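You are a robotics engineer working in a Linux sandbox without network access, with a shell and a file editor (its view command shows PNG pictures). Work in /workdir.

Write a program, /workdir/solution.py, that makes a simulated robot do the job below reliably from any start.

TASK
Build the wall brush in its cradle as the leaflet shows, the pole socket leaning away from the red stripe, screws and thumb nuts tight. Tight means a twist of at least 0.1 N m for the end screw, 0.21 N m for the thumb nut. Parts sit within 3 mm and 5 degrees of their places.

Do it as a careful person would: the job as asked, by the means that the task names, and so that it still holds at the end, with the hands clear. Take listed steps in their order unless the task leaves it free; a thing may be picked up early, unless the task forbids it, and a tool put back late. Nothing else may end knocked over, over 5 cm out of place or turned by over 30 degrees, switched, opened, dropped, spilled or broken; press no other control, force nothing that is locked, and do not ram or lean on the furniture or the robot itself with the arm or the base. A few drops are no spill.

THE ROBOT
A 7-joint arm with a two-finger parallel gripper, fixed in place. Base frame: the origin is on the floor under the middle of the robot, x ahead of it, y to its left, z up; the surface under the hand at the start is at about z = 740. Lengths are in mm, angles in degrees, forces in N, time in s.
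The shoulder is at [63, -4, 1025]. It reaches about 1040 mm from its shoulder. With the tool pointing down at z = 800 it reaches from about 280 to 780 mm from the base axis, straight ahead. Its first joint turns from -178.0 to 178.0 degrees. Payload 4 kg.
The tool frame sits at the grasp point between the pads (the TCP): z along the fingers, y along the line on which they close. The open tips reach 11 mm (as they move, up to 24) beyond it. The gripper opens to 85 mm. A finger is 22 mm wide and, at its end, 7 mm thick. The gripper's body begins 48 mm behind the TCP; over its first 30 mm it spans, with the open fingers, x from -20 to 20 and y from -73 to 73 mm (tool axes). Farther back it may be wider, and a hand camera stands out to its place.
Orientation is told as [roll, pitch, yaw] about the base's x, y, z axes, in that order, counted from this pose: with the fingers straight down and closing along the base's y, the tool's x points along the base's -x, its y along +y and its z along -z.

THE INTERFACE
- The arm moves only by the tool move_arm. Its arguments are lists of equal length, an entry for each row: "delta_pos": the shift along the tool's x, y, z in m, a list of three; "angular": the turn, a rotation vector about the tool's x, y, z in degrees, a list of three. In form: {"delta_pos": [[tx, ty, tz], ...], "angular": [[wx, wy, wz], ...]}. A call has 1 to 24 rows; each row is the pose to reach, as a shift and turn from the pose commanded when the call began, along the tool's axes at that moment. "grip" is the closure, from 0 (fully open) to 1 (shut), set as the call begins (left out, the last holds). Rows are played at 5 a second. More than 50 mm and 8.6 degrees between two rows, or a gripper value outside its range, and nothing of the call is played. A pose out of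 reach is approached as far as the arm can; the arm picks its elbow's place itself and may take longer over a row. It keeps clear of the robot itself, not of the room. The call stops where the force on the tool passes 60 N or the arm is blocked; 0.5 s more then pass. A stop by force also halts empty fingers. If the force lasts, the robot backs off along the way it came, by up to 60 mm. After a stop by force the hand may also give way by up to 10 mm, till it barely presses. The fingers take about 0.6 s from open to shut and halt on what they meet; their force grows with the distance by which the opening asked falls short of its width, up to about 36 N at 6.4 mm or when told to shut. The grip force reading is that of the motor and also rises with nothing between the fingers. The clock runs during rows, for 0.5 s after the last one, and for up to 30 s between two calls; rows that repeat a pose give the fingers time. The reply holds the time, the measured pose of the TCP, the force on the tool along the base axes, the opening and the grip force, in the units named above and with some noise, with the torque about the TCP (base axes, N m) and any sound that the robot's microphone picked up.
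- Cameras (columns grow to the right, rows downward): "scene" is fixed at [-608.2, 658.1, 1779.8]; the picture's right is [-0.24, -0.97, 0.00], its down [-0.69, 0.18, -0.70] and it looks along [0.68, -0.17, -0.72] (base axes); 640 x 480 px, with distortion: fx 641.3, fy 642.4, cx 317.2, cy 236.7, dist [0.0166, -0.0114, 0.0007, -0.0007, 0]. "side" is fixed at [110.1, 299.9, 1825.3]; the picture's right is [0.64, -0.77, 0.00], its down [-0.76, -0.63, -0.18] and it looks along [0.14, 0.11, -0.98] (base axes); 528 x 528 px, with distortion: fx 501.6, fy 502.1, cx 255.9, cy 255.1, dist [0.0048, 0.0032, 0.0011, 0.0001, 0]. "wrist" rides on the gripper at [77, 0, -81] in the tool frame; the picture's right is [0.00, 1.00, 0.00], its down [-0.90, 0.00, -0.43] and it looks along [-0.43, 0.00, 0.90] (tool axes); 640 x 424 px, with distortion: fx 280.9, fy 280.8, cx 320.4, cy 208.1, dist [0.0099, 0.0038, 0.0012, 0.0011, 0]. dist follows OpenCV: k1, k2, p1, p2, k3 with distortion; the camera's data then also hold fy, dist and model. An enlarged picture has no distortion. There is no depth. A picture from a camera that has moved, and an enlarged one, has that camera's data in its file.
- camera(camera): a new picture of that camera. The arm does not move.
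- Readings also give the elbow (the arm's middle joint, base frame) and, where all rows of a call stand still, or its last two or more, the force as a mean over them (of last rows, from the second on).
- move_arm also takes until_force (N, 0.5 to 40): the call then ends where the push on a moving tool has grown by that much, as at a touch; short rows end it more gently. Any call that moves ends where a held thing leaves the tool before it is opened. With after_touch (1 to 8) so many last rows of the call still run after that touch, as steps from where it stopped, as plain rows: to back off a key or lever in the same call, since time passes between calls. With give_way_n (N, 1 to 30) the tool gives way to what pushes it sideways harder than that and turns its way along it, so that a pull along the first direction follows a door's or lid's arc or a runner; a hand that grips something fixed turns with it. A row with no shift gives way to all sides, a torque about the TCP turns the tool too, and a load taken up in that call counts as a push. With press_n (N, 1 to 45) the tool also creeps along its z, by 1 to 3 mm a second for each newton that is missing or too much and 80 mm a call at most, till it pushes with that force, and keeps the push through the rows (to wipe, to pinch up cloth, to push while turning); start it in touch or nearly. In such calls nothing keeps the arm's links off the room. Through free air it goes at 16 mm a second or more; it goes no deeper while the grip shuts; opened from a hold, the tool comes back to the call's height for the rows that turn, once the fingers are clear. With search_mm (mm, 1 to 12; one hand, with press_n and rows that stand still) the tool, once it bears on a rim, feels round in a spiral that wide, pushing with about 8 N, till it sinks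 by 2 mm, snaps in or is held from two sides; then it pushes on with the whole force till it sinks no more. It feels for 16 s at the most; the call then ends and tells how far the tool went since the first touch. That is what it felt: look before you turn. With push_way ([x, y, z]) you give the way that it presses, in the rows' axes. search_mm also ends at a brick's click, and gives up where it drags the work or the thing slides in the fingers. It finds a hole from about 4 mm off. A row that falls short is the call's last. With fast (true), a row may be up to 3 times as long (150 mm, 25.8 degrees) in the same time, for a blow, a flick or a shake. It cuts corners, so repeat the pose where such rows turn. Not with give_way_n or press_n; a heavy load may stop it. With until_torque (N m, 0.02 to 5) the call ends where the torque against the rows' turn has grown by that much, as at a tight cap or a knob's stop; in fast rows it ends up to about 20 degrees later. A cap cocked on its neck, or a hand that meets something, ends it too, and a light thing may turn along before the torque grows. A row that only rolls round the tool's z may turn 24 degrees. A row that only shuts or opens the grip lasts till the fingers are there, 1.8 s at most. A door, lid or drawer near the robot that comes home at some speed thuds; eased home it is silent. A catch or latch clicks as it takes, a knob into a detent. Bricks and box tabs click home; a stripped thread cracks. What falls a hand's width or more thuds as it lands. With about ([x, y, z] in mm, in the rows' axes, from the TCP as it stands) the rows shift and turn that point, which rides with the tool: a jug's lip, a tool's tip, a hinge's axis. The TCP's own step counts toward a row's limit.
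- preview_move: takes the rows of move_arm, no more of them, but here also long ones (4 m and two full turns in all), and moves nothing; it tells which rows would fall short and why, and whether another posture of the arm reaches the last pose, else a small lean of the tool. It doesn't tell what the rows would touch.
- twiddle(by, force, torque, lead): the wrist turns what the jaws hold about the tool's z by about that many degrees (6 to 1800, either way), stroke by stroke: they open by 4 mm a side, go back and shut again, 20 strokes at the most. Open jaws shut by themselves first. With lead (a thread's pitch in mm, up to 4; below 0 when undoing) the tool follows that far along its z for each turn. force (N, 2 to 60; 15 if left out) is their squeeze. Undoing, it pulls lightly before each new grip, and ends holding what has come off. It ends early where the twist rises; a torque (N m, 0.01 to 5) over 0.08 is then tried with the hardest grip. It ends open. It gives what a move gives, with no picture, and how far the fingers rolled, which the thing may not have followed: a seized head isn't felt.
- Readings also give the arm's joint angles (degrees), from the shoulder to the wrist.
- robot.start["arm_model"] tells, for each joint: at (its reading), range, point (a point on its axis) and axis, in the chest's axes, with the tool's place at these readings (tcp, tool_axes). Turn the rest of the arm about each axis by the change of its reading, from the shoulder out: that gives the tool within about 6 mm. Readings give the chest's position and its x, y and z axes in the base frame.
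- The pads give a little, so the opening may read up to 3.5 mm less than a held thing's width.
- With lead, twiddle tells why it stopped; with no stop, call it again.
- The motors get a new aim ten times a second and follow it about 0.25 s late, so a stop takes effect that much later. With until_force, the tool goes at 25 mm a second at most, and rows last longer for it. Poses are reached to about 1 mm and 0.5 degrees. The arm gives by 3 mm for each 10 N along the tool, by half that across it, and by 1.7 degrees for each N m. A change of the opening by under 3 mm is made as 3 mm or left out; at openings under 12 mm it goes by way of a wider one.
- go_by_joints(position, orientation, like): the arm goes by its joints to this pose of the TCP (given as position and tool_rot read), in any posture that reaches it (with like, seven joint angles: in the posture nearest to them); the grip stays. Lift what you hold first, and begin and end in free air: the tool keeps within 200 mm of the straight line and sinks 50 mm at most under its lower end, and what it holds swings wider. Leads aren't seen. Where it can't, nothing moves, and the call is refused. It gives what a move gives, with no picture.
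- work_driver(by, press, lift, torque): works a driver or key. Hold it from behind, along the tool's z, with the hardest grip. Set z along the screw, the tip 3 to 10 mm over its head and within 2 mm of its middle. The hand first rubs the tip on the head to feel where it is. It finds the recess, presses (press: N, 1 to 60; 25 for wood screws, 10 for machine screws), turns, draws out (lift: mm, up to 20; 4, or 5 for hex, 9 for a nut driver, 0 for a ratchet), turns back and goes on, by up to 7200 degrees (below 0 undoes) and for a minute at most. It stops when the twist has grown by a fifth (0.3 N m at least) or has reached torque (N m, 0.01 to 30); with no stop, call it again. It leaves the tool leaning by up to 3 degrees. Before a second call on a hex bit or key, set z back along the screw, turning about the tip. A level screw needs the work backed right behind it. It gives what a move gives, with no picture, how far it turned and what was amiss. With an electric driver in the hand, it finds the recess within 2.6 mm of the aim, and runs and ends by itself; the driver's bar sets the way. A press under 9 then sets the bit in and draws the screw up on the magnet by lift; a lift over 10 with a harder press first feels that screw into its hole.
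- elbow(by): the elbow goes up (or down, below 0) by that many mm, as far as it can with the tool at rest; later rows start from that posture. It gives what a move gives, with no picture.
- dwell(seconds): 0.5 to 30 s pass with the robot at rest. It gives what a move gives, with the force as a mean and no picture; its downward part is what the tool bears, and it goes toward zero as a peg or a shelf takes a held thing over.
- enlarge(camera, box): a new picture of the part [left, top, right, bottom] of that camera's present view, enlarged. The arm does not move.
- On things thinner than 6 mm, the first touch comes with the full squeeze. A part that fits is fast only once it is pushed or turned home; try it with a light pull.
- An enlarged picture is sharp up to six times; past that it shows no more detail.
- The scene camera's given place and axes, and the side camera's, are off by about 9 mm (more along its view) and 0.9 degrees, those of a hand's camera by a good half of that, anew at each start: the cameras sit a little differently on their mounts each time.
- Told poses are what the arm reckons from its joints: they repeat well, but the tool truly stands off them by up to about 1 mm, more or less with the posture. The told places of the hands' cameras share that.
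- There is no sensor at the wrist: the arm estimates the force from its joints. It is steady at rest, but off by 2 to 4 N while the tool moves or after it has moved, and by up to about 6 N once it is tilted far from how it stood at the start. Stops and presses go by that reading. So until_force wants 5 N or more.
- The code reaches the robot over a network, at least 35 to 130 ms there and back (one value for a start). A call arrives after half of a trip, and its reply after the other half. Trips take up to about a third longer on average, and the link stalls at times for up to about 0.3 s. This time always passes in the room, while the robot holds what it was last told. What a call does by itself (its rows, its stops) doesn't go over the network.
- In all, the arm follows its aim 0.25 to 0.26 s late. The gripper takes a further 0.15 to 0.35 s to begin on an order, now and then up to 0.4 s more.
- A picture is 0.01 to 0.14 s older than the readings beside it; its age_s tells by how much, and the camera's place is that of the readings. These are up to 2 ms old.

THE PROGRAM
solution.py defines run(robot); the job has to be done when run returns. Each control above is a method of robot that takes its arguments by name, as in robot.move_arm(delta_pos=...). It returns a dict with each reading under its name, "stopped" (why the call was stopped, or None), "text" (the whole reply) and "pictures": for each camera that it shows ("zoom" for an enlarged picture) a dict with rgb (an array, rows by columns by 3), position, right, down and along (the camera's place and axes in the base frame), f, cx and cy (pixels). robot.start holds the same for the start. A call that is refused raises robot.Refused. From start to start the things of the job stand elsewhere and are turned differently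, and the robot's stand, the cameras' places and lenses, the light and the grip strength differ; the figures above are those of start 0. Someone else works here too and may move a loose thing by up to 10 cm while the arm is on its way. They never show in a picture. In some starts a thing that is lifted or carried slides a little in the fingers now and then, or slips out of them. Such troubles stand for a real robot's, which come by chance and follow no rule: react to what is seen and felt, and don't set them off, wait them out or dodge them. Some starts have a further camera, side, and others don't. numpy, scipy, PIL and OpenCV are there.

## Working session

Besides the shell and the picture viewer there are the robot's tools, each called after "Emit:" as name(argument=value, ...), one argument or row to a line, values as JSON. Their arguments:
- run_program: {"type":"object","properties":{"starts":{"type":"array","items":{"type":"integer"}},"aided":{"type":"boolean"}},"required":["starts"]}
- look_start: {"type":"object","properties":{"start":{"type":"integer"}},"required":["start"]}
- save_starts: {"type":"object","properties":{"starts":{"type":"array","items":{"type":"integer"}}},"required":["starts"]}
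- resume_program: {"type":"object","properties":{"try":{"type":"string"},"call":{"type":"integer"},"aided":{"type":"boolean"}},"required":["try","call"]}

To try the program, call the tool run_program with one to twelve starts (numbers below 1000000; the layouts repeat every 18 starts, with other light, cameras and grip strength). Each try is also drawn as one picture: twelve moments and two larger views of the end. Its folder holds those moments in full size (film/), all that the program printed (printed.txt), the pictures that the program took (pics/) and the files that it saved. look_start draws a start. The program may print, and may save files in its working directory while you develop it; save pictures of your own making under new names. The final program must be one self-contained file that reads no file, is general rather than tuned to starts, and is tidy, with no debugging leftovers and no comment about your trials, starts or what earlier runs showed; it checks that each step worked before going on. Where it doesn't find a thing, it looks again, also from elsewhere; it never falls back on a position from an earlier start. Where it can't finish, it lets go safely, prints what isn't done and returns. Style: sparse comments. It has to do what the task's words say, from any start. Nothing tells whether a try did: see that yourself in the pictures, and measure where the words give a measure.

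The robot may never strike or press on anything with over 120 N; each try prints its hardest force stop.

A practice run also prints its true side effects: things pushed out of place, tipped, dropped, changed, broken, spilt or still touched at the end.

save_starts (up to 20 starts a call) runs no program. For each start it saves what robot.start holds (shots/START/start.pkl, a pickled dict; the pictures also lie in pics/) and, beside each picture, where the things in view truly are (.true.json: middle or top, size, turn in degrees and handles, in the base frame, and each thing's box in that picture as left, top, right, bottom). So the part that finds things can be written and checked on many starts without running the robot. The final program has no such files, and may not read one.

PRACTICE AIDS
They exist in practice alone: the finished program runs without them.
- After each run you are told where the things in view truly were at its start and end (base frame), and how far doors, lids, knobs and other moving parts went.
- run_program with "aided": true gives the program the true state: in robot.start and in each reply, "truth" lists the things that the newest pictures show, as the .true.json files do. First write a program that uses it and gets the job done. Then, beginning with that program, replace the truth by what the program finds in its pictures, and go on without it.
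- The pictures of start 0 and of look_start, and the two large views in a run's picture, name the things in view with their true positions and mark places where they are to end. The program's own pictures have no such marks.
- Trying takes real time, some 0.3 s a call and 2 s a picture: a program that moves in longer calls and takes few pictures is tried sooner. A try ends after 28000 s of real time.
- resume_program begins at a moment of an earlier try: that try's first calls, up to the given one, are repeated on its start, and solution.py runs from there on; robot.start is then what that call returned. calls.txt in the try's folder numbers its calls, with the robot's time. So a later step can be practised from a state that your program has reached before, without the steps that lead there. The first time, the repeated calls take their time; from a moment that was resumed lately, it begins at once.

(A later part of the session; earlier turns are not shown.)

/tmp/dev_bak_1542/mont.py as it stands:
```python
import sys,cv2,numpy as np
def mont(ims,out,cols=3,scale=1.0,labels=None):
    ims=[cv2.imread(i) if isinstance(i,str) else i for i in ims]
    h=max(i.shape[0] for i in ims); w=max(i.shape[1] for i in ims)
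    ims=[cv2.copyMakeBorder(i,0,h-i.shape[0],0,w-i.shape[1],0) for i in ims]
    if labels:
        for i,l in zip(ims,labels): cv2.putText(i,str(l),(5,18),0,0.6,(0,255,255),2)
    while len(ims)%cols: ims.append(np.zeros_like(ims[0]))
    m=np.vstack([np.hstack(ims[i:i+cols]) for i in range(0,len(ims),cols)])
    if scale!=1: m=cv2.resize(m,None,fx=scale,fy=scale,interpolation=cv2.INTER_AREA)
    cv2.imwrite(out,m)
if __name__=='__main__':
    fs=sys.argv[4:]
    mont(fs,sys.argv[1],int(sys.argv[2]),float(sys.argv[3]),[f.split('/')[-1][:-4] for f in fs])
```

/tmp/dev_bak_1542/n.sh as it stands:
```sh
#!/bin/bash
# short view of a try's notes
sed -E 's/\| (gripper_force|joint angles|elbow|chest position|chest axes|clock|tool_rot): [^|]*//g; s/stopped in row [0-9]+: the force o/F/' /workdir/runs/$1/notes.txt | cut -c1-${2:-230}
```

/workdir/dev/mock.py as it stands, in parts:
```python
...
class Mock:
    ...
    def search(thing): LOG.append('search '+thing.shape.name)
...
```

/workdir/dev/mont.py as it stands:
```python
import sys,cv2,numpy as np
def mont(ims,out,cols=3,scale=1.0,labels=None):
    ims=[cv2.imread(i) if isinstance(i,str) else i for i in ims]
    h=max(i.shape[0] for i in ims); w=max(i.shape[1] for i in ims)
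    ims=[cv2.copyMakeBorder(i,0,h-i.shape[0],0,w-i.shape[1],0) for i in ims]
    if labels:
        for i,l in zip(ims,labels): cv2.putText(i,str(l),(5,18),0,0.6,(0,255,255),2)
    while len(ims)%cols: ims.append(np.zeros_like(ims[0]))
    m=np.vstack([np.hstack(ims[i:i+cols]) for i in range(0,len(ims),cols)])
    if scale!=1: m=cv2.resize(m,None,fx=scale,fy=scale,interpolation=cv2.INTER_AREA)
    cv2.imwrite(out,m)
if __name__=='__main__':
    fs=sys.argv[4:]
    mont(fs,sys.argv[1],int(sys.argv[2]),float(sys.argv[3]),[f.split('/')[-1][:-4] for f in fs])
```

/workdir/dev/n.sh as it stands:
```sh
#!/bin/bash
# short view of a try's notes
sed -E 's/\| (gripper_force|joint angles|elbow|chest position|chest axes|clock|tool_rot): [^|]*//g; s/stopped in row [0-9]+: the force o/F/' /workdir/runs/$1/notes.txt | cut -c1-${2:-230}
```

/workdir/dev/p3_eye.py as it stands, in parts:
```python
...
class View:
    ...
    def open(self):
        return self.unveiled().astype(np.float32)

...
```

View /tmp/m.png

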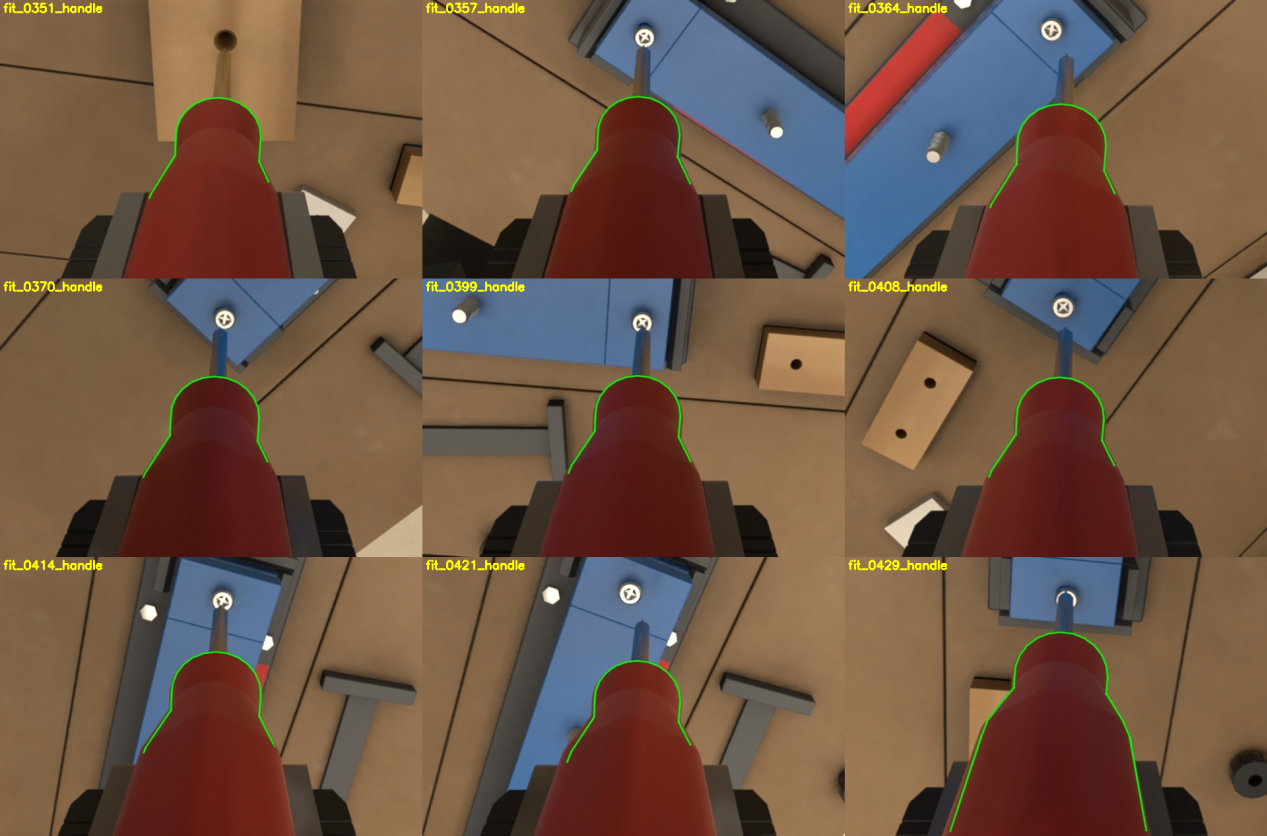

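```bash
cd /workdir; cat > /tmp/wd.py <<'E'
import re,glob,sys
for d in sorted(glob.glob('/workdir/runs/'+sys.argv[1])):
    mv={int(l.split()[0]):l for l in open(d+'/moves.txt')}
    out=[]
    for l in open(d+'/notes.txt'):
        if ' work_driver ' in l:
            n=int(l.split()[0]); p=mv[max(k for k in mv if k<n)]
            g=lambda l,k:re.search(k+r'\[([^]]*)\]',l).group(1)
            pos0=eval(g(p,'-> ')); pos1=eval(g(mv[n],'-> ')); rot=eval(re.findall(r'\[([^]]*)\]',mv[n].split('->')[1])[1])
            t=re.search(r'turned: ([-0-9.]+)',l); s=re.search(r'stopped: ([^|]*)',l); c=re.search(r'clock: ([0-9.]+)',l).group(1)
            out.append(f"  {n} t{c} q7 {eval(g(p,' q'))[6]:.0f} q4 {eval(g(p,' q'))[3]:.0f} d {[round(b-a,1) for a,b in zip(pos0,pos1)]} lean {rot[:2]} turned {t and t.group(1)} {s.group(1).strip() if s else ''}")
        if ' pick screwdriver' in l: out.append('  pick '+' '.join(l.split()[3:5]))
    print(d[-7:]); print('\n'.join(out))
E
python3 /tmp/wd.py '023_*' | cut -c1-150; grep -h " work_driver" runs/023_start42/notes.txt | head -3 | cut -c1-900
```

```text
start37
  pick 26.90 38.60
  325 t610.6 q7 20 q4 67 d [0.1, -0.8, -13.7] lean (0.1, -0.3) turned 587.0 
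  326 t657.2 q7 -170 q4 70 d [0.4, -0.5, -2.2] lean (0.0, -0.6) turned 817.0 
  327 t684.8 q7 -158 q4 70 d [-0.9, 0.1, -6.0] lean (-0.1, -0.3) turned 458.0 the twist has grown
  342 t755.9 q7 30 q4 74 d [0.5, -0.8, -12.1] lean (-0.1, -0.6) turned 725.0 
  343 t804.0 q7 -174 q4 76 d [-0.1, -1.2, -2.5] lean (0.0, -0.8) turned 817.0 
  344 t830.5 q7 -171 q4 76 d [0.8, 1.9, -5.0] lean (0.4, -0.8) turned 333.0 the twist has grown
start38
  pick 26.90 40.50
  268 t512.7 q7 23 q4 57 d [-2.6, -2.6, -8.6] lean (0.2, 0.3) turned 705.0 
  269 t560.9 q7 -151 q4 60 d [0.3, 0.4, -2.5] lean (-0.1, 0.4) turned 818.0 
  270 t587.7 q7 -138 q4 60 d [-0.2, -0.5, -5.7] lean (0.4, 0.4) turned 334.0 the twist has grown
  285 t659.4 q7 33 q4 58 d [-0.7, -3.1, -10.6] lean (0.2, 0.2) turned 716.0 
  286 t707.5 q7 -169 q4 59 d [0.7, 1.8, -1.3] lean (-0.2, 0.3) turned 817.0 
  287 t732.1 q7 -156 q4 59 d [1.5, 0.1, -6.2] lean (-0.1, 0.2) turned 308.0 the twist has grown
start39
  pick 26.70 42.90
  286 t565.4 q7 32 q4 60 d [-1.3, -1.6, -6.8] lean (-0.1, -0.3) turned 453.0 
  287 t612.3 q7 -146 q4 61 d [0.0, 0.5, -2.3] lean (0.1, -0.2) turned 818.0 
  288 t642.0 q7 -129 q4 61 d [-0.5, 0.7, -5.8] lean (0.2, 0.3) turned 409.0 the twist has grown
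  302 t677.4 q7 31 q4 59 d [3.3, 6.1, -7.9] lean (1.2, 0.7) turned 133.0 the bit has left its recess
  313 t750.5 q7 -44 q4 59 d [-4.6, 5.5, -12.5] lean (2.3, 1.6) turned 0.0 the bit has found no recess
  325 t778.1 q7 104 q4 58 d [-5.7, 2.3, -7.9] lean (0.9, 1.9) turned 130.0 the bit has left its recess
  pick 26.70 42.40
  367 t880.6 q7 23 q4 58 d [9.0, 6.3, -10.8] lean (0.0, 1.2) turned 61.0 the bit has found no recess
  381 t958.1 q7 -58 q4 59 d [-4.1, 3.6, -10.7] lean (0.7, 1.6) turned 0.0 the bit has found no recess
  393 t1025.1 q7 104 q4 58 d [-2.6, -0.3, -3.7] lean (0.1, 0.1) turned 532.0 
  394 t1070.1 q7 -152 q4 59 d [-0.8, 0.0, -6.7] lean (-0.6, -0.5) turned 805.0 the twist has grown
start41

start42
  pick 27.00 41.60
  323 t572.8 q7 28 q4 64 d [11.8, 1.4, -8.9] lean (2.1, 0.7) turned 121.0 the bit has found no recess
  336 t646.4 q7 -50 q4 64 d [-0.7, -0.5, -3.7] lean (0.5, 0.0) turned 191.0 
  337 t695.6 q7 -166 q4 65 d [-2.6, -0.4, -2.2] lean (-0.2, 0.0) turned 818.0 
  338 t725.8 q7 -158 q4 65 d [1.6, -0.4, -6.2] lean (-0.1, -0.6) turned 508.0 the twist has grown
  350 t788.4 q7 22 q4 75 d [-1.5, 9.1, -13.8] lean (2.3, 3.5) turned 182.0 the bit has left its recess
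  364 t821.8 q7 -49 q4 77 d [7.4, 3.6, -3.2] lean (1.4, 2.4) turned 32.0 the bit has left its recess
  381 t860.9 q7 110 q4 75 d [-1.8, 2.5, -12.9] lean (1.3, 3.6) turned 149.0 the bit has left its recess
  pick 27.00 41.40
  428 t983.3 q7 26 q4 76 d [-1.8, -0.6, -6.5] lean (0.0, -0.5) turned 706.0 
  429 t1030.3 q7 -174 q4 78 d [-0.3, 0.0, -1.5] lean (0.0, -0.5) turned 818.0 
  430 t1042.0 q7 -168 q4 78 d [1.2, 0.9, -5.2] lean (0.2, -0.5) turned 110.0 the twist has grown
start45

start48
  pick 26.60 33.00
  292 t552.8 q7 25 q4 70 d [-0.7, -3.4, -12.2] lean (-0.3, -0.6) turned 655.0 
  293 t601.0 q7 -174 q4 74 d [-0.1, -0.3, -3.1] lean (0.1, -1.4) turned 818.0 
  294 t627.0 q7 -168 q4 75 d [1.4, 1.5, -5.6] lean (-0.3, -1.5) turned 309.0 the twist has grown
  312 t706.3 q7 28 q4 71 d [-1.3, -0.2, -13.4] lean (0.0, -1.4) turned 665.0 
  313 t756.3 q7 -168 q4 74 d [-0.6, 1.4, -2.4] lean (-0.2, -1.7) turned 846.0 
  314 t788.2 q7 -174 q4 76 d [-0.4, -0.6, -5.2] lean (0.5, -2.3) turned 340.0 the twist has grown
start49
  pick 26.70 21.30
  362 t660.8 q7 18 q4 73 d [2.5, 3.3, -21.3] lean (0.3, -0.9) turned 0.0 the bit has found no recess
  375 t726.8 q7 -42 q4 75 d [-7.2, -5.1, -9.1] lean (0.0, -1.3) turned 163.0 the bit has left its recess
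  390 t798.7 q7 96 q4 74 d [-1.9, -0.5, -6.7] lean (-0.2, -0.5) turned 746.0 
  391 t854.5 q7 -169 q4 77 d [0.1, 2.4, 0.7] lean (-0.4, -0.7) turned 220.0 
  392 t896.4 q7 -174 q4 77 d [1.4, -0.6, -6.1] lean (0.1, -1.3) turned 495.0 the twist has grown
  406 t975.8 q7 22 q4 66 d [0.5, -0.8, -14.0] lean (0.3, -1.0) turned 0.0 the bit has found no recess
  419 t1044.8 q7 -37 q4 68 d [-1.4, -6.4, -10.2] lean (0.2, -1.6) turned 431.0 the bit has left its recess
  434 t1120.0 q7 107 q4 67 d [-5.9, 3.9, -5.3] lean (-0.1, -1.7) turned 553.0 
  435 t1179.4 q7 -174 q4 71 d [-3.1, -3.8, -2.0] lean (0.0, -2.2) turned 301.0 
  436 t1233.8 q7 -169 q4 73 d [6.2, 1.3, -5.7] lean (-0.7, 0.0) turned 509.0 the twist has grown
start51
  pick 26.90 29.30
  330 t646.5 q7 22 q4 59 d [-0.9, 2.5, -6.8] lean (0.7, -0.2) turned 0.0 the bit has found no recess
  344 t709.5 q7 -39 q4 61 d [4.5, 11.6, -10.1] lean (0.0, -0.5) turned 493.0 it turns freely and follows no thread
  361 t787.0 q7 104 q4 59 d [-3.7, -0.4, -5.3] lean (0.0, -1.2) turned 754.0 
  362 t833.9 q7 -139 q4 62 d [-1.0, -0.9, -2.2] lean (-0.2, -1.4) turned 655.0 
  363 t855.5 q7 -151 q4 63 d [1.7, 0.3, -4.8] lean (-0.3, -0.9) turned 237.0 the twist has grown
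  377 t926.5 q7 26 q4 59 d [-1.4, 5.7, -4.3] lean (0.1, -1.5) turned 695.0 
  378 t973.3 q7 -155 q4 61 d [-0.4, -0.8, -2.9] lean (0.1, -1.5) turned 817.0 
  379 t998.5 q7 -144 q4 62 d [1.0, 0.0, -5.4] lean (0.0, -1.1) turned 333.0 the twist has grown
start52
  pick 26.90 35.50
  276 t489.3 q7 25 q4 57 d [0.9, 3.5, -9.4] lean (0.3, 1.0) turned 161.0 the bit has left its recess
  287 t563.3 q7 -48 q4 57 d [-4.9, 0.9, -12.8] lean (0.3, 1.6) turned 0.0 the bit has found no recess
  299 t625.1 q7 101 q4 57 d [-0.5, 2.2, -8.3] lean (0.1, 0.6) turned 162.0 the bit has left its recess
  pick 26.90 35.70
  345 t772.7 q7 19 q4 54 d [6.7, 3.6, -20.0] lean (1.5, 3.6) turned 291.0 
  346 t821.6 q7 -148 q4 48 d [1.0, -3.5, -0.3] lean (-0.3, 0.0) turned 364.0 
  347 t874.9 q7 -155 q4 56 d [-0.8, 2.2, -0.9] lean (-1.0, -0.6) turned 729.0 
  348 t928.2 q7 -140 q4 57 d [-3.7, 3.5, 0.6] lean (-1.3, -0.1) turned 730.0 
  349 t980.3 q7 -126 q4 57 d [-6.1, 1.9, 0.0] lean (-1.2, 0.2) turned 730.0 
  350 t992.6 q7 -112 q4 56 d [0.8, 2.7, -4.9] lean (-1.1, 0.6) turned 56.0 the bit has slid off the head
  363 t1070.6 q7 -48 q4 58 d [-1.8, -3.1, -3.7] lean (-0.9, 0.7) turned 0.0 the bit has found no recess
  375 t1144.6 q7 101 q4 57 d [-3.4, -1.4, -7.7] lean (0.0, 0.1) turned 684.0 
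  376 t1172.5 q7 -142 q4 59 d [1.1, -0.1, -5.6] lean (0.0, 0.2) turned 391.0 the twist has grown
  388 t1242.3 q7 38 q4 76 d [0.0, -0.8, -7.9] lean (0.0, 0.1) turned 756.0 
  389 t1290.7 q7 -174 q4 77 d [-0.1, 0.2, -2.6] lean (0.1, 0.1) turned 818.0 
  390 t1318.8 q7 -168 q4 77 d [0.6, 0.4, -5.4] lean (0.2, -0.1) turned 283.0 the twist has grown
start54

start61
  pick 26.70 38.50
  307 t632.4 q7 19 q4 73 d [-0.9, -2.6, -6.1] lean (-0.2, 0.3) turned 514.0 
  308 t663.1 q7 -174 q4 74 d [-1.4, -5.5, -7.6] lean (0.2, -0.8) turned 492.0 the bit has left its recess
  322 t727.4 q7 -56 q4 75 d [-1.1, 3.0, -4.4] lean (0.2, 0.6) turned 584.0 
  323 t777.5 q7 -174 q4 75 d [-1.8, -2.1, -4.6] lean (0.1, -0.1) turned 907.0 
  324 t790.5 q7 -166 q4 76 d [0.3, 0.8, -4.4] lean (0.0, 0.5) turned 138.0 the twist has grown
  337 t872.4 q7 25 q4 66 d [-5.5, -0.1, -2.0] lean (0.7, 1.2) turned 494.0 
  338 t930.4 q7 -169 q4 66 d [1.3, 0.3, -4.7] lean (0.2, 0.4) turned 866.0 
  339 t967.6 q7 -171 q4 68 d [-1.7, 0.4, -2.1] lean (-0.1, -0.1) turned 547.0 it turns freely and follows no thread
  352 t1007.2 q7 -59 q4 67 d [-2.6, 0.6, -12.5] lean (-0.5, -0.2) turned 156.0 the twist has grown
323 work_driver {'by': 3600, 'press': 10, 'lift': 4, 'torque': 0.25} clock: 572.8 | position: [280.4, 532.1, 966.2] | tool_rot: [2.1, 0.7, 86.8] | contact_force: [1.6, 0.5, -2.1] | moment: [-0.28, -0.02, -0.05] | gripper_width: 27.0 | gripper_force: 41.8 | joint angles: [62.5, 41.4, -8.4, 61.0, 3.9, 79.2, -162.9] | elbow: [193.0, 244.1, 1341.1] | chest position: [-0.2, 0.0, 1024.9] | chest axes: [[1.0, 0.0, 0.0], [0.0, 1.0, 0.0], [0.0, 0.0, 1.0]] | turned: 121.0 | stopped: the bit has found no recess
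336 work_driver {'by': 3600, 'press': 10, 'lift': 4, 'torque': 0.25} clock: 646.4 | position: [268.5, 529.7, 970.7] | tool_rot: [0.5, 0.0, 79.4] | contact_force: [1.1, 1.6, -2.2] | moment: [-0.36, 0.1, -0.06] | gripper_width: 27.0 | gripper_force: 42.2 | joint angles: [70.5, 38.8, 4.8, 64.6, -3.6, 76.9, -166.5] | elbow: [152.9, 247.0, 1352.0] | chest position: [-0.2, 0.0, 1024.9] | chest axes: [[1.0, 0.0, 0.0], [0.0, 1.0, 0.0], [0.0, 0.0, 1.0]] | turned: 191.0
337 work_driver {'by': 3600, 'press': 10, 'lift': 4, 'torque': 0.25} clock: 695.6 | position: [265.9, 529.3, 968.5] | tool_rot: [-0.2, 0.0, 91.1] | contact_force: [0.8, -0.2, -1.4] | moment: [-0.02, 0.18, -0.21] | gripper_width: 27.0 | gripper_force: 42.3 | joint angles: [68.7, 38.6, 0.0, 65.3, 0.2, 76.1, -157.7] | elbow: [160.1, 242.9, 1353.0] | chest position: [-0.2, 0.0, 1024.9] | chest axes: [[1.0, 0.0, 0.0], [0.0, 1.0, 0.0], [0.0, 0.0, 1.0]] | turned: 818.0
```

```bash
cd /workdir; for s in 41 54; do echo "=== $s"; dev/n.sh 023_start$s 210 | grep -v "^[0-9]* chart" | awk '/== done the back/{f=1} f' | sed -E 's/array//g' | head -42; done; dev/n.sh 023_start54 200 | head -3; head -14 runs/023_start54/moves.txt | cut -c1-250
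```

```text
=== 41
295 == done the back 501.00 47
295 plan screw None
298 sight screw 0.51 [0.8 0.6 0.  0.  0.  2.3] [true [ 0.9 -0.5 -1.3] y115 t82]
301 pick screw 10.80 40.30 [-0.5 -0.7  0.6] [ 0.1  0.   0.1  0.  -0.1  0.1]
303 outline 0.55 [ 2.8  1.3  0.  -0.  -0.  -1.9] [true [ 1.  -0.3 -1.2] y114 t81]
304 stopped stopped in row 11: the held thing left the tool; the commanded pose is now the measured one
304 TROUBLE the screw at -136 mm it slipped from the fingers 
307 recognise []
309 recognise []
309 == done recovery 528.60 55
309 plan screw (18, 16, ([ 15.5,  -0. ,  26.9,  25.1,  -0. , 178.2]))
313 sight screw 0.79 [ 1.  -0.9  0.  -0.  -0.  -6. ] [true [ 0.2 -1.9 -1.3] y180 t82]
316 pick screw 10.80 40.80 [-0.4  0.2  1.3] [-0.  -0.3  0.2 -0.3 -0.   0.3]
318 outline 0.79 [-0.9 -1.   0.3 -0.   2.2  0.3] [true [-0.4 -1.1 -0.8] y130 t83]
324 outline 0.83 [-0.5 -0.1 -0.1  0.  -0.2 -1. ] [true [ 0.9 -0.3  2. ] y177 t2]
327 lower screw Fn [1.  3.5 0.1] [ 4.9  0.7  0.3  0.  -0.4 -0.4]
328 stopped stopped in row 2: it sank and bears again, or is held from two sides; the commanded pose is now the measured one
328 feel clock: 571.9 | position: [353.4, 570.3, 825.2] | the tool went since the first touch: [-2.2, -4.2, -10.6] | stopped in row 2: it sank and bears again, or is held from two sides; the commanded pose is n
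331 head 0.76 [ 0.2 -1.9 -0.1  0.   0.   0. ]
331 == done the screw at -136 mm 575.60 58
349 plan screw None
354 sight screw 0.00 [ 3.1  3.9 -0.   0.   0.  18.5] [true [-391.5  252.9    7.7] y68 t0]
357 recognise []
359 recognise [(0.31, 0, ([902.,  50.]))]
359 plan screw None
362 sight screw 0.24 [  -1.8   -2.     0.    -0.    -0.  -162.8] [true [-548.8  314.6    7.7] y-73 t0]
364 recognise [(0.3, 0, ([904.,  48.])), (0.3, 0, ([1004.,  147.])), (0.16, 0, ([1049.,  129.]))]
364 plan screw None
366 sight screw 0.21 [  -0.5   -2.5    0.    -0.    -0.  -163.6] [true [-549.6  316.8    7.7] y-61 t0]
368 recognise [(0.3, 0, ([904.,  48.])), (0.3, 0, ([1004.,  148.])), (0.18, 0, ([1050.,  129.]))]
368 plan screw None
370 sight screw 0.21 [  -0.6   -1.5    0.    -0.    -0.  -167.4] [true [-549.8  317.3    7.7] y-57 t0]
372 recognise [(0.3, 0, ([1004.,  151.])), (0.3, 0, ([904.,  48.])), (0.17, 0, ([1052.,  131.]))]
372 plan screw None
372 TROUBLE the screw at 136 mm the screw cannot be reached 
375 recognise [(0.3, 0, ([1000.,  158.])), (0.3, 0, ([1105.,  250.])), (0.21, 0, ([1134.,  214.]))]
375 == done recovery 674.60 97
375 plan screw None
375 TROUBLE the screw at 136 mm the screw cannot be reached 
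378 recognise [(0.3, 0, ([1105.,  250.])), (0.3, 0, ([1005.,  150.])), (0.2, 0, ([1132.,  213.]))]
378 == done recovery 678.00 98
378 plan screw None
=== 54
217 == done the back 334.00 27
217 plan screw (22, 16, ([ 14. ,  -0. ,  26.6,  18.8,  -0. , 179. ]))
223 sight screw 0.83 [-2.6 -1.3  0.   0.  -0.  -3.9] [true [-0.3 -0.5 -1.3] y-117 t82]
226 pick screw 10.40 24.20 [ 0.  -2.3  1.4] [ 0.6  0.1 -0.2 -0.  -0.3  0.3]
228 outline 0.72 [-2.2 -0.7  0.3  0.   0.5 -1.5] [true [-0.2 -1.9 -0.3] y-117 t81]
232 outline 0.81 [ 0.1  0.2 -0.1  0.   0.5  0.3] [true [-0.5  0.   1.4] y-166 t1]
236 lower screw None [ 2.8 -1.9  0.8] [-2.9 -0.3  0.1 -0.4 -0.   0.3]
239 head 0.78 [-0.2  1.  -0.   0.   0.   0. ]
239 == done the screw at -136 mm 375.40 31
239 plan screw None
245 sight screw 0.52 [ 2.  1.  0.  0. -0.  2.] [true [-2.2 -1.  -1.4] y-179 t82]
252 pick screw 25.90 23.90 [-0.3 -2.1 -0.1] [ 0.  -0.1  0.1  0.2  0.   0. ]
254 outline 0.33 [ 1.4 -1.3 -0.3  0.   0.   1.5] [true [-3.  -1.   0.2] y-178 t83]
256 outline 0.46 [-0.1  0.  -0.1 -0.   0.1 -0.1] [true [-2.4  0.3 -0.4] y-176 t83]
258 lower screw None [ 0.5 -2.6  3.5] [ 0.4 -0.4 -1.  -0.1 -0.1  0.2]
260 plan screw (16, 16, ([ 15. ,  -0. ,  27.1,  31.3,  -0. , 177.3]))
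264 sight screw 0.80 [-0.1  0.4  0.   0.   0.  -2.6] [true [-0.9  0.3 -1.4] y-117 t82]
267 pick screw 10.90 23.50 [ 0.8 -1.4  0.4] [-0.6 -0.7  0.1 -0.1 -0.1 -0.1]
269 outline 0.79 [-2.6 -0.9  0.7 -0.   1.7  1.6] [true [-1.  -0.2 -1.4] y-113 t83]
274 outline 0.77 [-0.5 -0.2  0.1 -0.   0.1 -0.8] [true [-0.2 -1.2 -0.1] y-157 t1]
277 lower screw Fn [ 4.8 -1.4  2.6] [ 6.2  0.5  0.9 -0.1 -0.3 -0.2]
278 feel clock: 464.9 | position: [414.6, 390.4, 829.7] | joints allow a turn about the tool's z of: [100.0, -330.0] | the tool went since the first touch: [0.5, 0.9, -7.9] | stops so far: 5 [ 0.1 -0.8 10.6] [-
281 head 0.14 [-3.4 -1.5 -0.   0.   0.   0. ]
283 head 0.21 [-1.1 -0.2  0.   0.   0.   0. ]
285 head 0.22 [ 0.2 -0.2 -0.   0.   0.   0. ]
285 TROUBLE the screw at 136 mm the screw does not stand in its hole 
286 == done recovery 478.00 43
305 plan screw None
313 sight screw -0.00 [-33.3 -19.3   0.   -0.    0.  157.7] [true [-102.7  412.    65.6] y6 t80]
315 recognise [(0.25, 0, ([660., -51.]))]
318 recognise [(0.27, 0, ([658., -47.]))]
337 plan screw None
342 sight screw 0.22 [  1.1   4.4   0.   -0.   -0.  157.8] [true [-331.   324.2   65.6] y90 t80]
344 recognise [(0.4, 0, ([733., -48.])), (0.31, 0, ([864., 150.])), (0.23, 0, ([763.,  48.])), (0.16, 0, ([710., -69.]))]
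344 plan screw (16, 16, ([ 15. ,  -0. ,  27.1,  31.3,  -0. , 177.3]))
350 sight screw -0.00 [-23.6 -23.9   0.    0.    0.   -2.3] [true [-307.6  396.4   65.7] y-35 t80]
352 recognise [(0.32, 0, ([764.,  48.])), (0.27, 0, ([658., -47.]))]
352 plan screw (18, 16, ([ 15. ,  -0. ,  27.1,  31.3,  -0. , 177.3]))
355 sight screw 0.23 [ 1.  -6.3  0.   0.   0.  24. ] [true [-340.2  328.7   65.7] y-25 t80]
358 recognise [(0.32, 0, ([863., 153.])), (0.27, 0, ([763.,  52.])), (0.24, 0, ([662., -48.]))]
358 plan screw (16, 16, ([ 15. ,  -0. ,  27.1,  31.3,  -0. , 177.3]))
361 sight screw 0.24 [ -0.3   2.3   0.    0.    0.  -24.8] [true [-443.3  230.4   65.7] y-2 t80]
1 stopped stopped in row 3: the arm was blocked (arm near the robot's body); the commanded pose is now the measured one
2 stopped stopped in row 1: the arm was blocked (arm near the robot's body); the commanded pose is now the measured one
3 stopped stopped in row 1: the arm was blocked (arm near the robot's body); the commanded pose is now the measured one
1 move_arm 3 [  0.    0.1 -34.8] [0. 0. 0.] -> [-80.6, 454.7, 1074.9] [0.2, 0.1, 0.0] F[0.3, -1.0, 0.3] M[0.16, 0.14, -0.24] w85.1 q[93.0, 24.4, -22.7, 72.0, 9.2, 85.2, 65.3] stopped in row 3: the arm was blocked (arm near the robot's body); the comm
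2 move_arm 6 [128.2  36.7  -4.7] [  0.2  -0.  -28.7] -> [-80.2, 454.7, 1074.2] [0.1, 0.0, 0.0] F[0.2, 0.5, 0.0] M[-0.07, 0.22, -0.07] w85.1 q[93.0, 24.5, -22.7, 72.0, 9.2, 85.2, 65.3] stopped in row 1: the arm was blocked (arm near the robot's body);
3 move_arm 6 [128.6  36.7  -5.7] [  0.1   0.  -28.7] -> [-80.2, 454.6, 1074.4] [0.1, 0.1, 0.0] F[-0.8, 0.4, 0.3] M[0.01, -0.08, -0.21] w85.1 q[93.0, 24.5, -22.8, 72.0, 9.3, 85.2, 65.3] stopped in row 1: the arm was blocked (arm near the robot's body)
4 move_arm 6 [128.6  36.7  -5.3] [  0.1  -0.1 -28.7] -> [-80.2, 454.6, 1074.5] [0.1, 0.1, 0.0] F[0.0, -0.9, 0.5] M[0.23, 0.05, -0.25] w85.1 q[92.9, 24.5, -22.8, 72.0, 9.3, 85.2, 65.3] stopped in row 1: the arm was blocked (arm near the robot's body);
5 move_arm 6 [128.6  36.7  -5.2] [  0.1  -0.1 -28.7] -> [-80.2, 454.5, 1074.6] [0.1, 0.1, 0.0] F[-0.2, -0.9, 0.0] M[0.04, -0.01, -0.01] w85.1 q[92.9, 24.5, -22.9, 72.0, 9.3, 85.2, 65.3] stopped in row 1: the arm was blocked (arm near the robot's body
6 move_arm 6 [ -0.  -0. -45.] [0. 0. 0.] -> [-80.0, 454.1, 1119.8] [0.1, 0.1, 0.0] F[-0.3, -1.2, 0.6] M[0.25, -0.17, -0.24] w85.1 q[93.4, 24.2, -23.3, 64.1, 9.4, 93.2, 65.6] 
7 move_arm 2 [ 0.  0. -1.] [0. 0. 0.] -> [-80.2, 454.4, 1120.6] [0.1, 0.1, 0.0] F[0.1, -1.1, 0.2] M[0.25, -0.14, -0.21] w85.1 q[93.5, 24.3, -23.3, 63.9, 9.4, 93.5, 65.6] 
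8 move_arm 6 [128.5  36.9  40.9] [  0.1  -0.1 -28.7] -> [-209.1, 491.8, 1079.4] [-0.1, 0.0, 28.7] F[0.4, -1.2, 0.4] M[0.32, 0.16, 0.04] w85.1 q[105.3, 39.5, -33.7, 48.7, 20.8, 96.5, 78.7] 
9 elbow 0 [0] [0] -> [-208.8, 491.7, 1079.4] [-0.1, 0.0, 28.7] F[0.4, -1.2, 0.4] M[0.31, 0.14, 0.04] w85.1 q[105.2, 39.4, -33.7, 48.8, 20.8, 96.4, 78.6] 
11 move_arm 7 [-160.5  -23.9   -0.6] [-0.1  0.  16.7] -> [-56.3, 547.3, 1080.5] [0.1, 0.0, 11.9] F[0.4, -2.1, -0.4] M[0.35, -0.05, -0.06] w85.1 q[89.6, 38.7, -30.5, 49.1, 18.6, 95.9, 79.6] 
12 elbow 0 [0] [0] -> [-56.2, 547.5, 1080.7] [0.1, -0.1, 11.9] F[0.4, -2.6, 0.1] M[0.44, 0.01, -0.2] w85.1 q[90.6, 38.3, -27.9, 49.1, 17.0, 95.7, 80.6] 
14 move_arm 7 [-160.4  -22.8    0.9] [ 0.1  0.1 16.5] -> [105.7, 558.4, 1079.3] [0.1, 0.2, -4.5] F[0.3, -1.3, -0.6] M[0.12, 0.19, -0.13] w85.1 q[74.9, 37.9, -24.8, 49.4, 14.8, 95.1, 82.0] 
15 elbow 0 [0] [0] -> [105.3, 558.3, 1079.6] [0.2, 0.2, -4.4] F[0.3, -1.2, -0.6] M[0.11, 0.2, -0.13] w85.1 q[74.9, 37.8, -24.8, 49.4, 14.8, 95.1, 82.0] 
17 move_arm 7 [-160.6  -24.2   -1. ] [ 0.2 -0.2 16.9] -> [264.0, 521.5, 1080.5] [-0.2, -0.1, -21.3] F[-0.3, -0.8, 0.2] M[0.18, -0.03, -0.15] w85.1 q[60.7, 37.4, -19.0, 48.8, 11.5, 95.4, 83.8] 
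```

View /workdir/runs/023_start41/film.png

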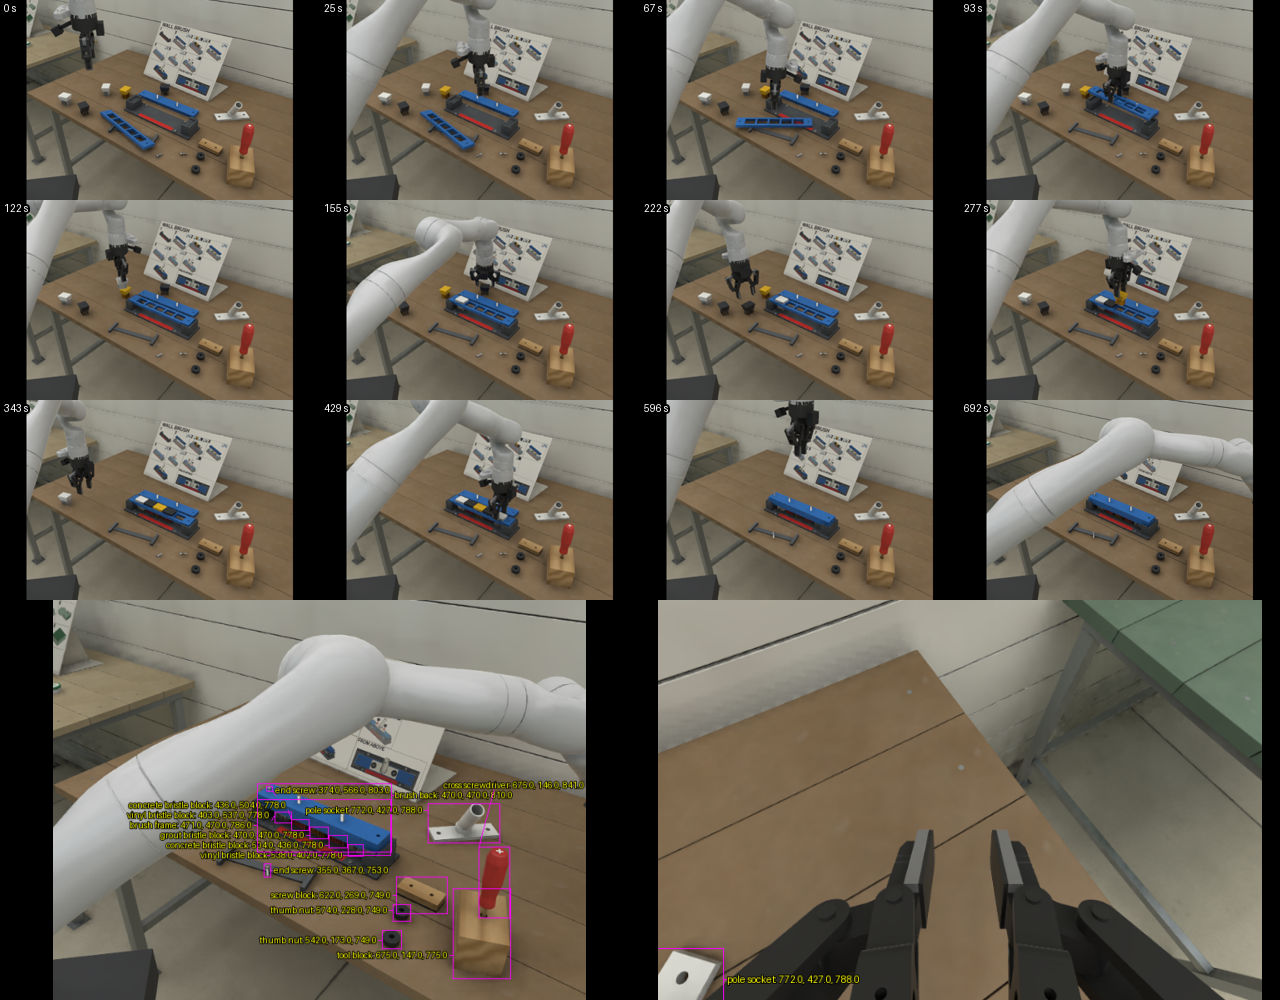

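```bash
cd /workdir; dev/n.sh 023_start61 200 | grep -B4 -A8 "TROUBLE the socket" | sed -E 's/array//g'; dev/n.sh 023_start42 200 | grep -B4 -A8 "TROUBLE the black" | sed -E 's/array//g'; ls runs/023_start54/ | grep -E "fit_02[678]"; ls runs/023_start41 | grep fit_03[0-2];  python3 dev/mont.py /tmp/m.png 3 0.66 runs/023_start54/fit_0274_outline.jpg runs/023_start54/fit_0281_head.jpg runs/023_start54/fit_0283_head.jpg runs/023_start41/fit_0324_outline.jpg $(ls runs/023_start41/pics/*zoom.png | awk -F/ '{n=substr($4,1,3)+0; if(n>=308 && n<=316) print}' | head -2)
```

```text
370 == done putting the screwdriver back 1034.00 53
370 plan socket (8, 16, ([  0. ,  27.9,  65.8,  -3.9,  -3.9, -89.9]))
376 sight socket 0.97 [-0.6 -0.9  0.  -0.   0.   0.2] [true [ 22.8 -16.7   0.3] y-180 t0]
381 pick socket 0.00 30.60 [-0.7  1.6  1.9] [ 0.1 -0.2 -0.4  0.2  0.2 -0.2]
382 TROUBLE the socket the fingers did not close on the socket 
385 recognise [(0.97, 0, ([776., 180.])), (0.52, 0, ([764., 164.])), (0.52, 0, ([788., 197.])), (0.42, 2, ([801., 161.]))]
387 recognise [(0.97, 0, ([776., 180.])), (0.41, 2, ([801., 161.])), (0.4, 1, ([802., 160.]))]
387 == done recovery 1071.60 59
387 plan socket (18, 16, ([  0. ,  27.9,  65.8,  -1.5,   9.1, -76.5]))
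390 sight socket 1.00 [ 0.1 -1.   0.   0.   0.   0.1] [true [-0.5  0.1  0.3] y-0 t0]
394 pick socket 27.70 39.20 [0.1 2.1 4.6] [ 1.2 -2.  -3.4  0.5  0.2 -0.3]
396 hold socket 0.96 [ 1.9 -2.  -0.   0.3 -0.7 -1.2] 1.00 [ 2.4 -0.5  2.9  0.7 -2.6 -0.4] [true [ 1.9 -1.4  2.3] y1 t3]
399 hold socket 0.91 [ 0.4  0.4 -0.4  0.8 -1.4 -3.9] 1.00 [ 0.7  1.7  1.5  2.  -3.  -3.1] [true [0.7 1.5 2.7] y1 t4]
84 remeasure white block 1.00 [-0.3 -1.   0.   0.  -0.  -0.9] [true [-0.4 -0.   0. ] y-0 t0]
84 == done the white block at -96 mm 140.80 23
84 plan black block (18, 16, ([ 0. ,  0. , 62.4,  0. ,  0. ,  0. ]))
88 sight black block 0.83 [-1.1  0.7  0.   0.  -0.   0.6] [true [-0.8  0.1  0. ] y-1 t0]
90 TROUBLE the black block at -48 mm the fingers met something at the black block 
93 recognise [(0.9, 0, ([273., 440.])), (0.69, 3, ([272., 437.])), (0.61, 1, ([277., 443.])), (0.6, 0, ([208., 294.]))]
96 recognise [(0.93, 0, ([273., 441.])), (0.73, 3, ([269., 445.])), (0.64, 1, ([275., 444.])), (0.61, 2, ([274., 440.]))]
96 == done recovery 158.60 28
96 plan black block (19, 16, ([ 0. ,  0. , 62.4,  0. ,  0. ,  0. ]))
100 sight black block 1.00 [-0.3 -0.2 -0.  -0.  -0.   0. ] [true [-1.3  0.4  0. ] y-1 t0]
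112 pick black block 36.10 40.70 [-1.7 -1.3  3.2] [ 0.6 -1.3 -1.3 -0.1  0.2  0.1]
114 hold black block 0.99 [ 2.5  1.   0.6  0.5 -0.6 -0.9] 0.98 [ 2.4  2.2  0.8  2.  -0.7 -0.5] [true [ 1.3 -0.8 -0.1] y0 t2]
120 hold black block 0.96 [-0.1 -0.3 -0.1  0.5  0.1  0.3] 0.96 [-0.2  0.6  0.   1.7  0.2  0.5] [true [ 0.7  0.6 -0.1] y0 t2]
fit_0264_sight.jpg
fit_0269_outline.jpg
fit_0274_outline.jpg
fit_0281_head.jpg
fit_0283_head.jpg
fit_0285_head.jpg
fit_0303_outline.jpg
fit_0313_sight.jpg
fit_0318_outline.jpg
fit_0324_outline.jpg
```

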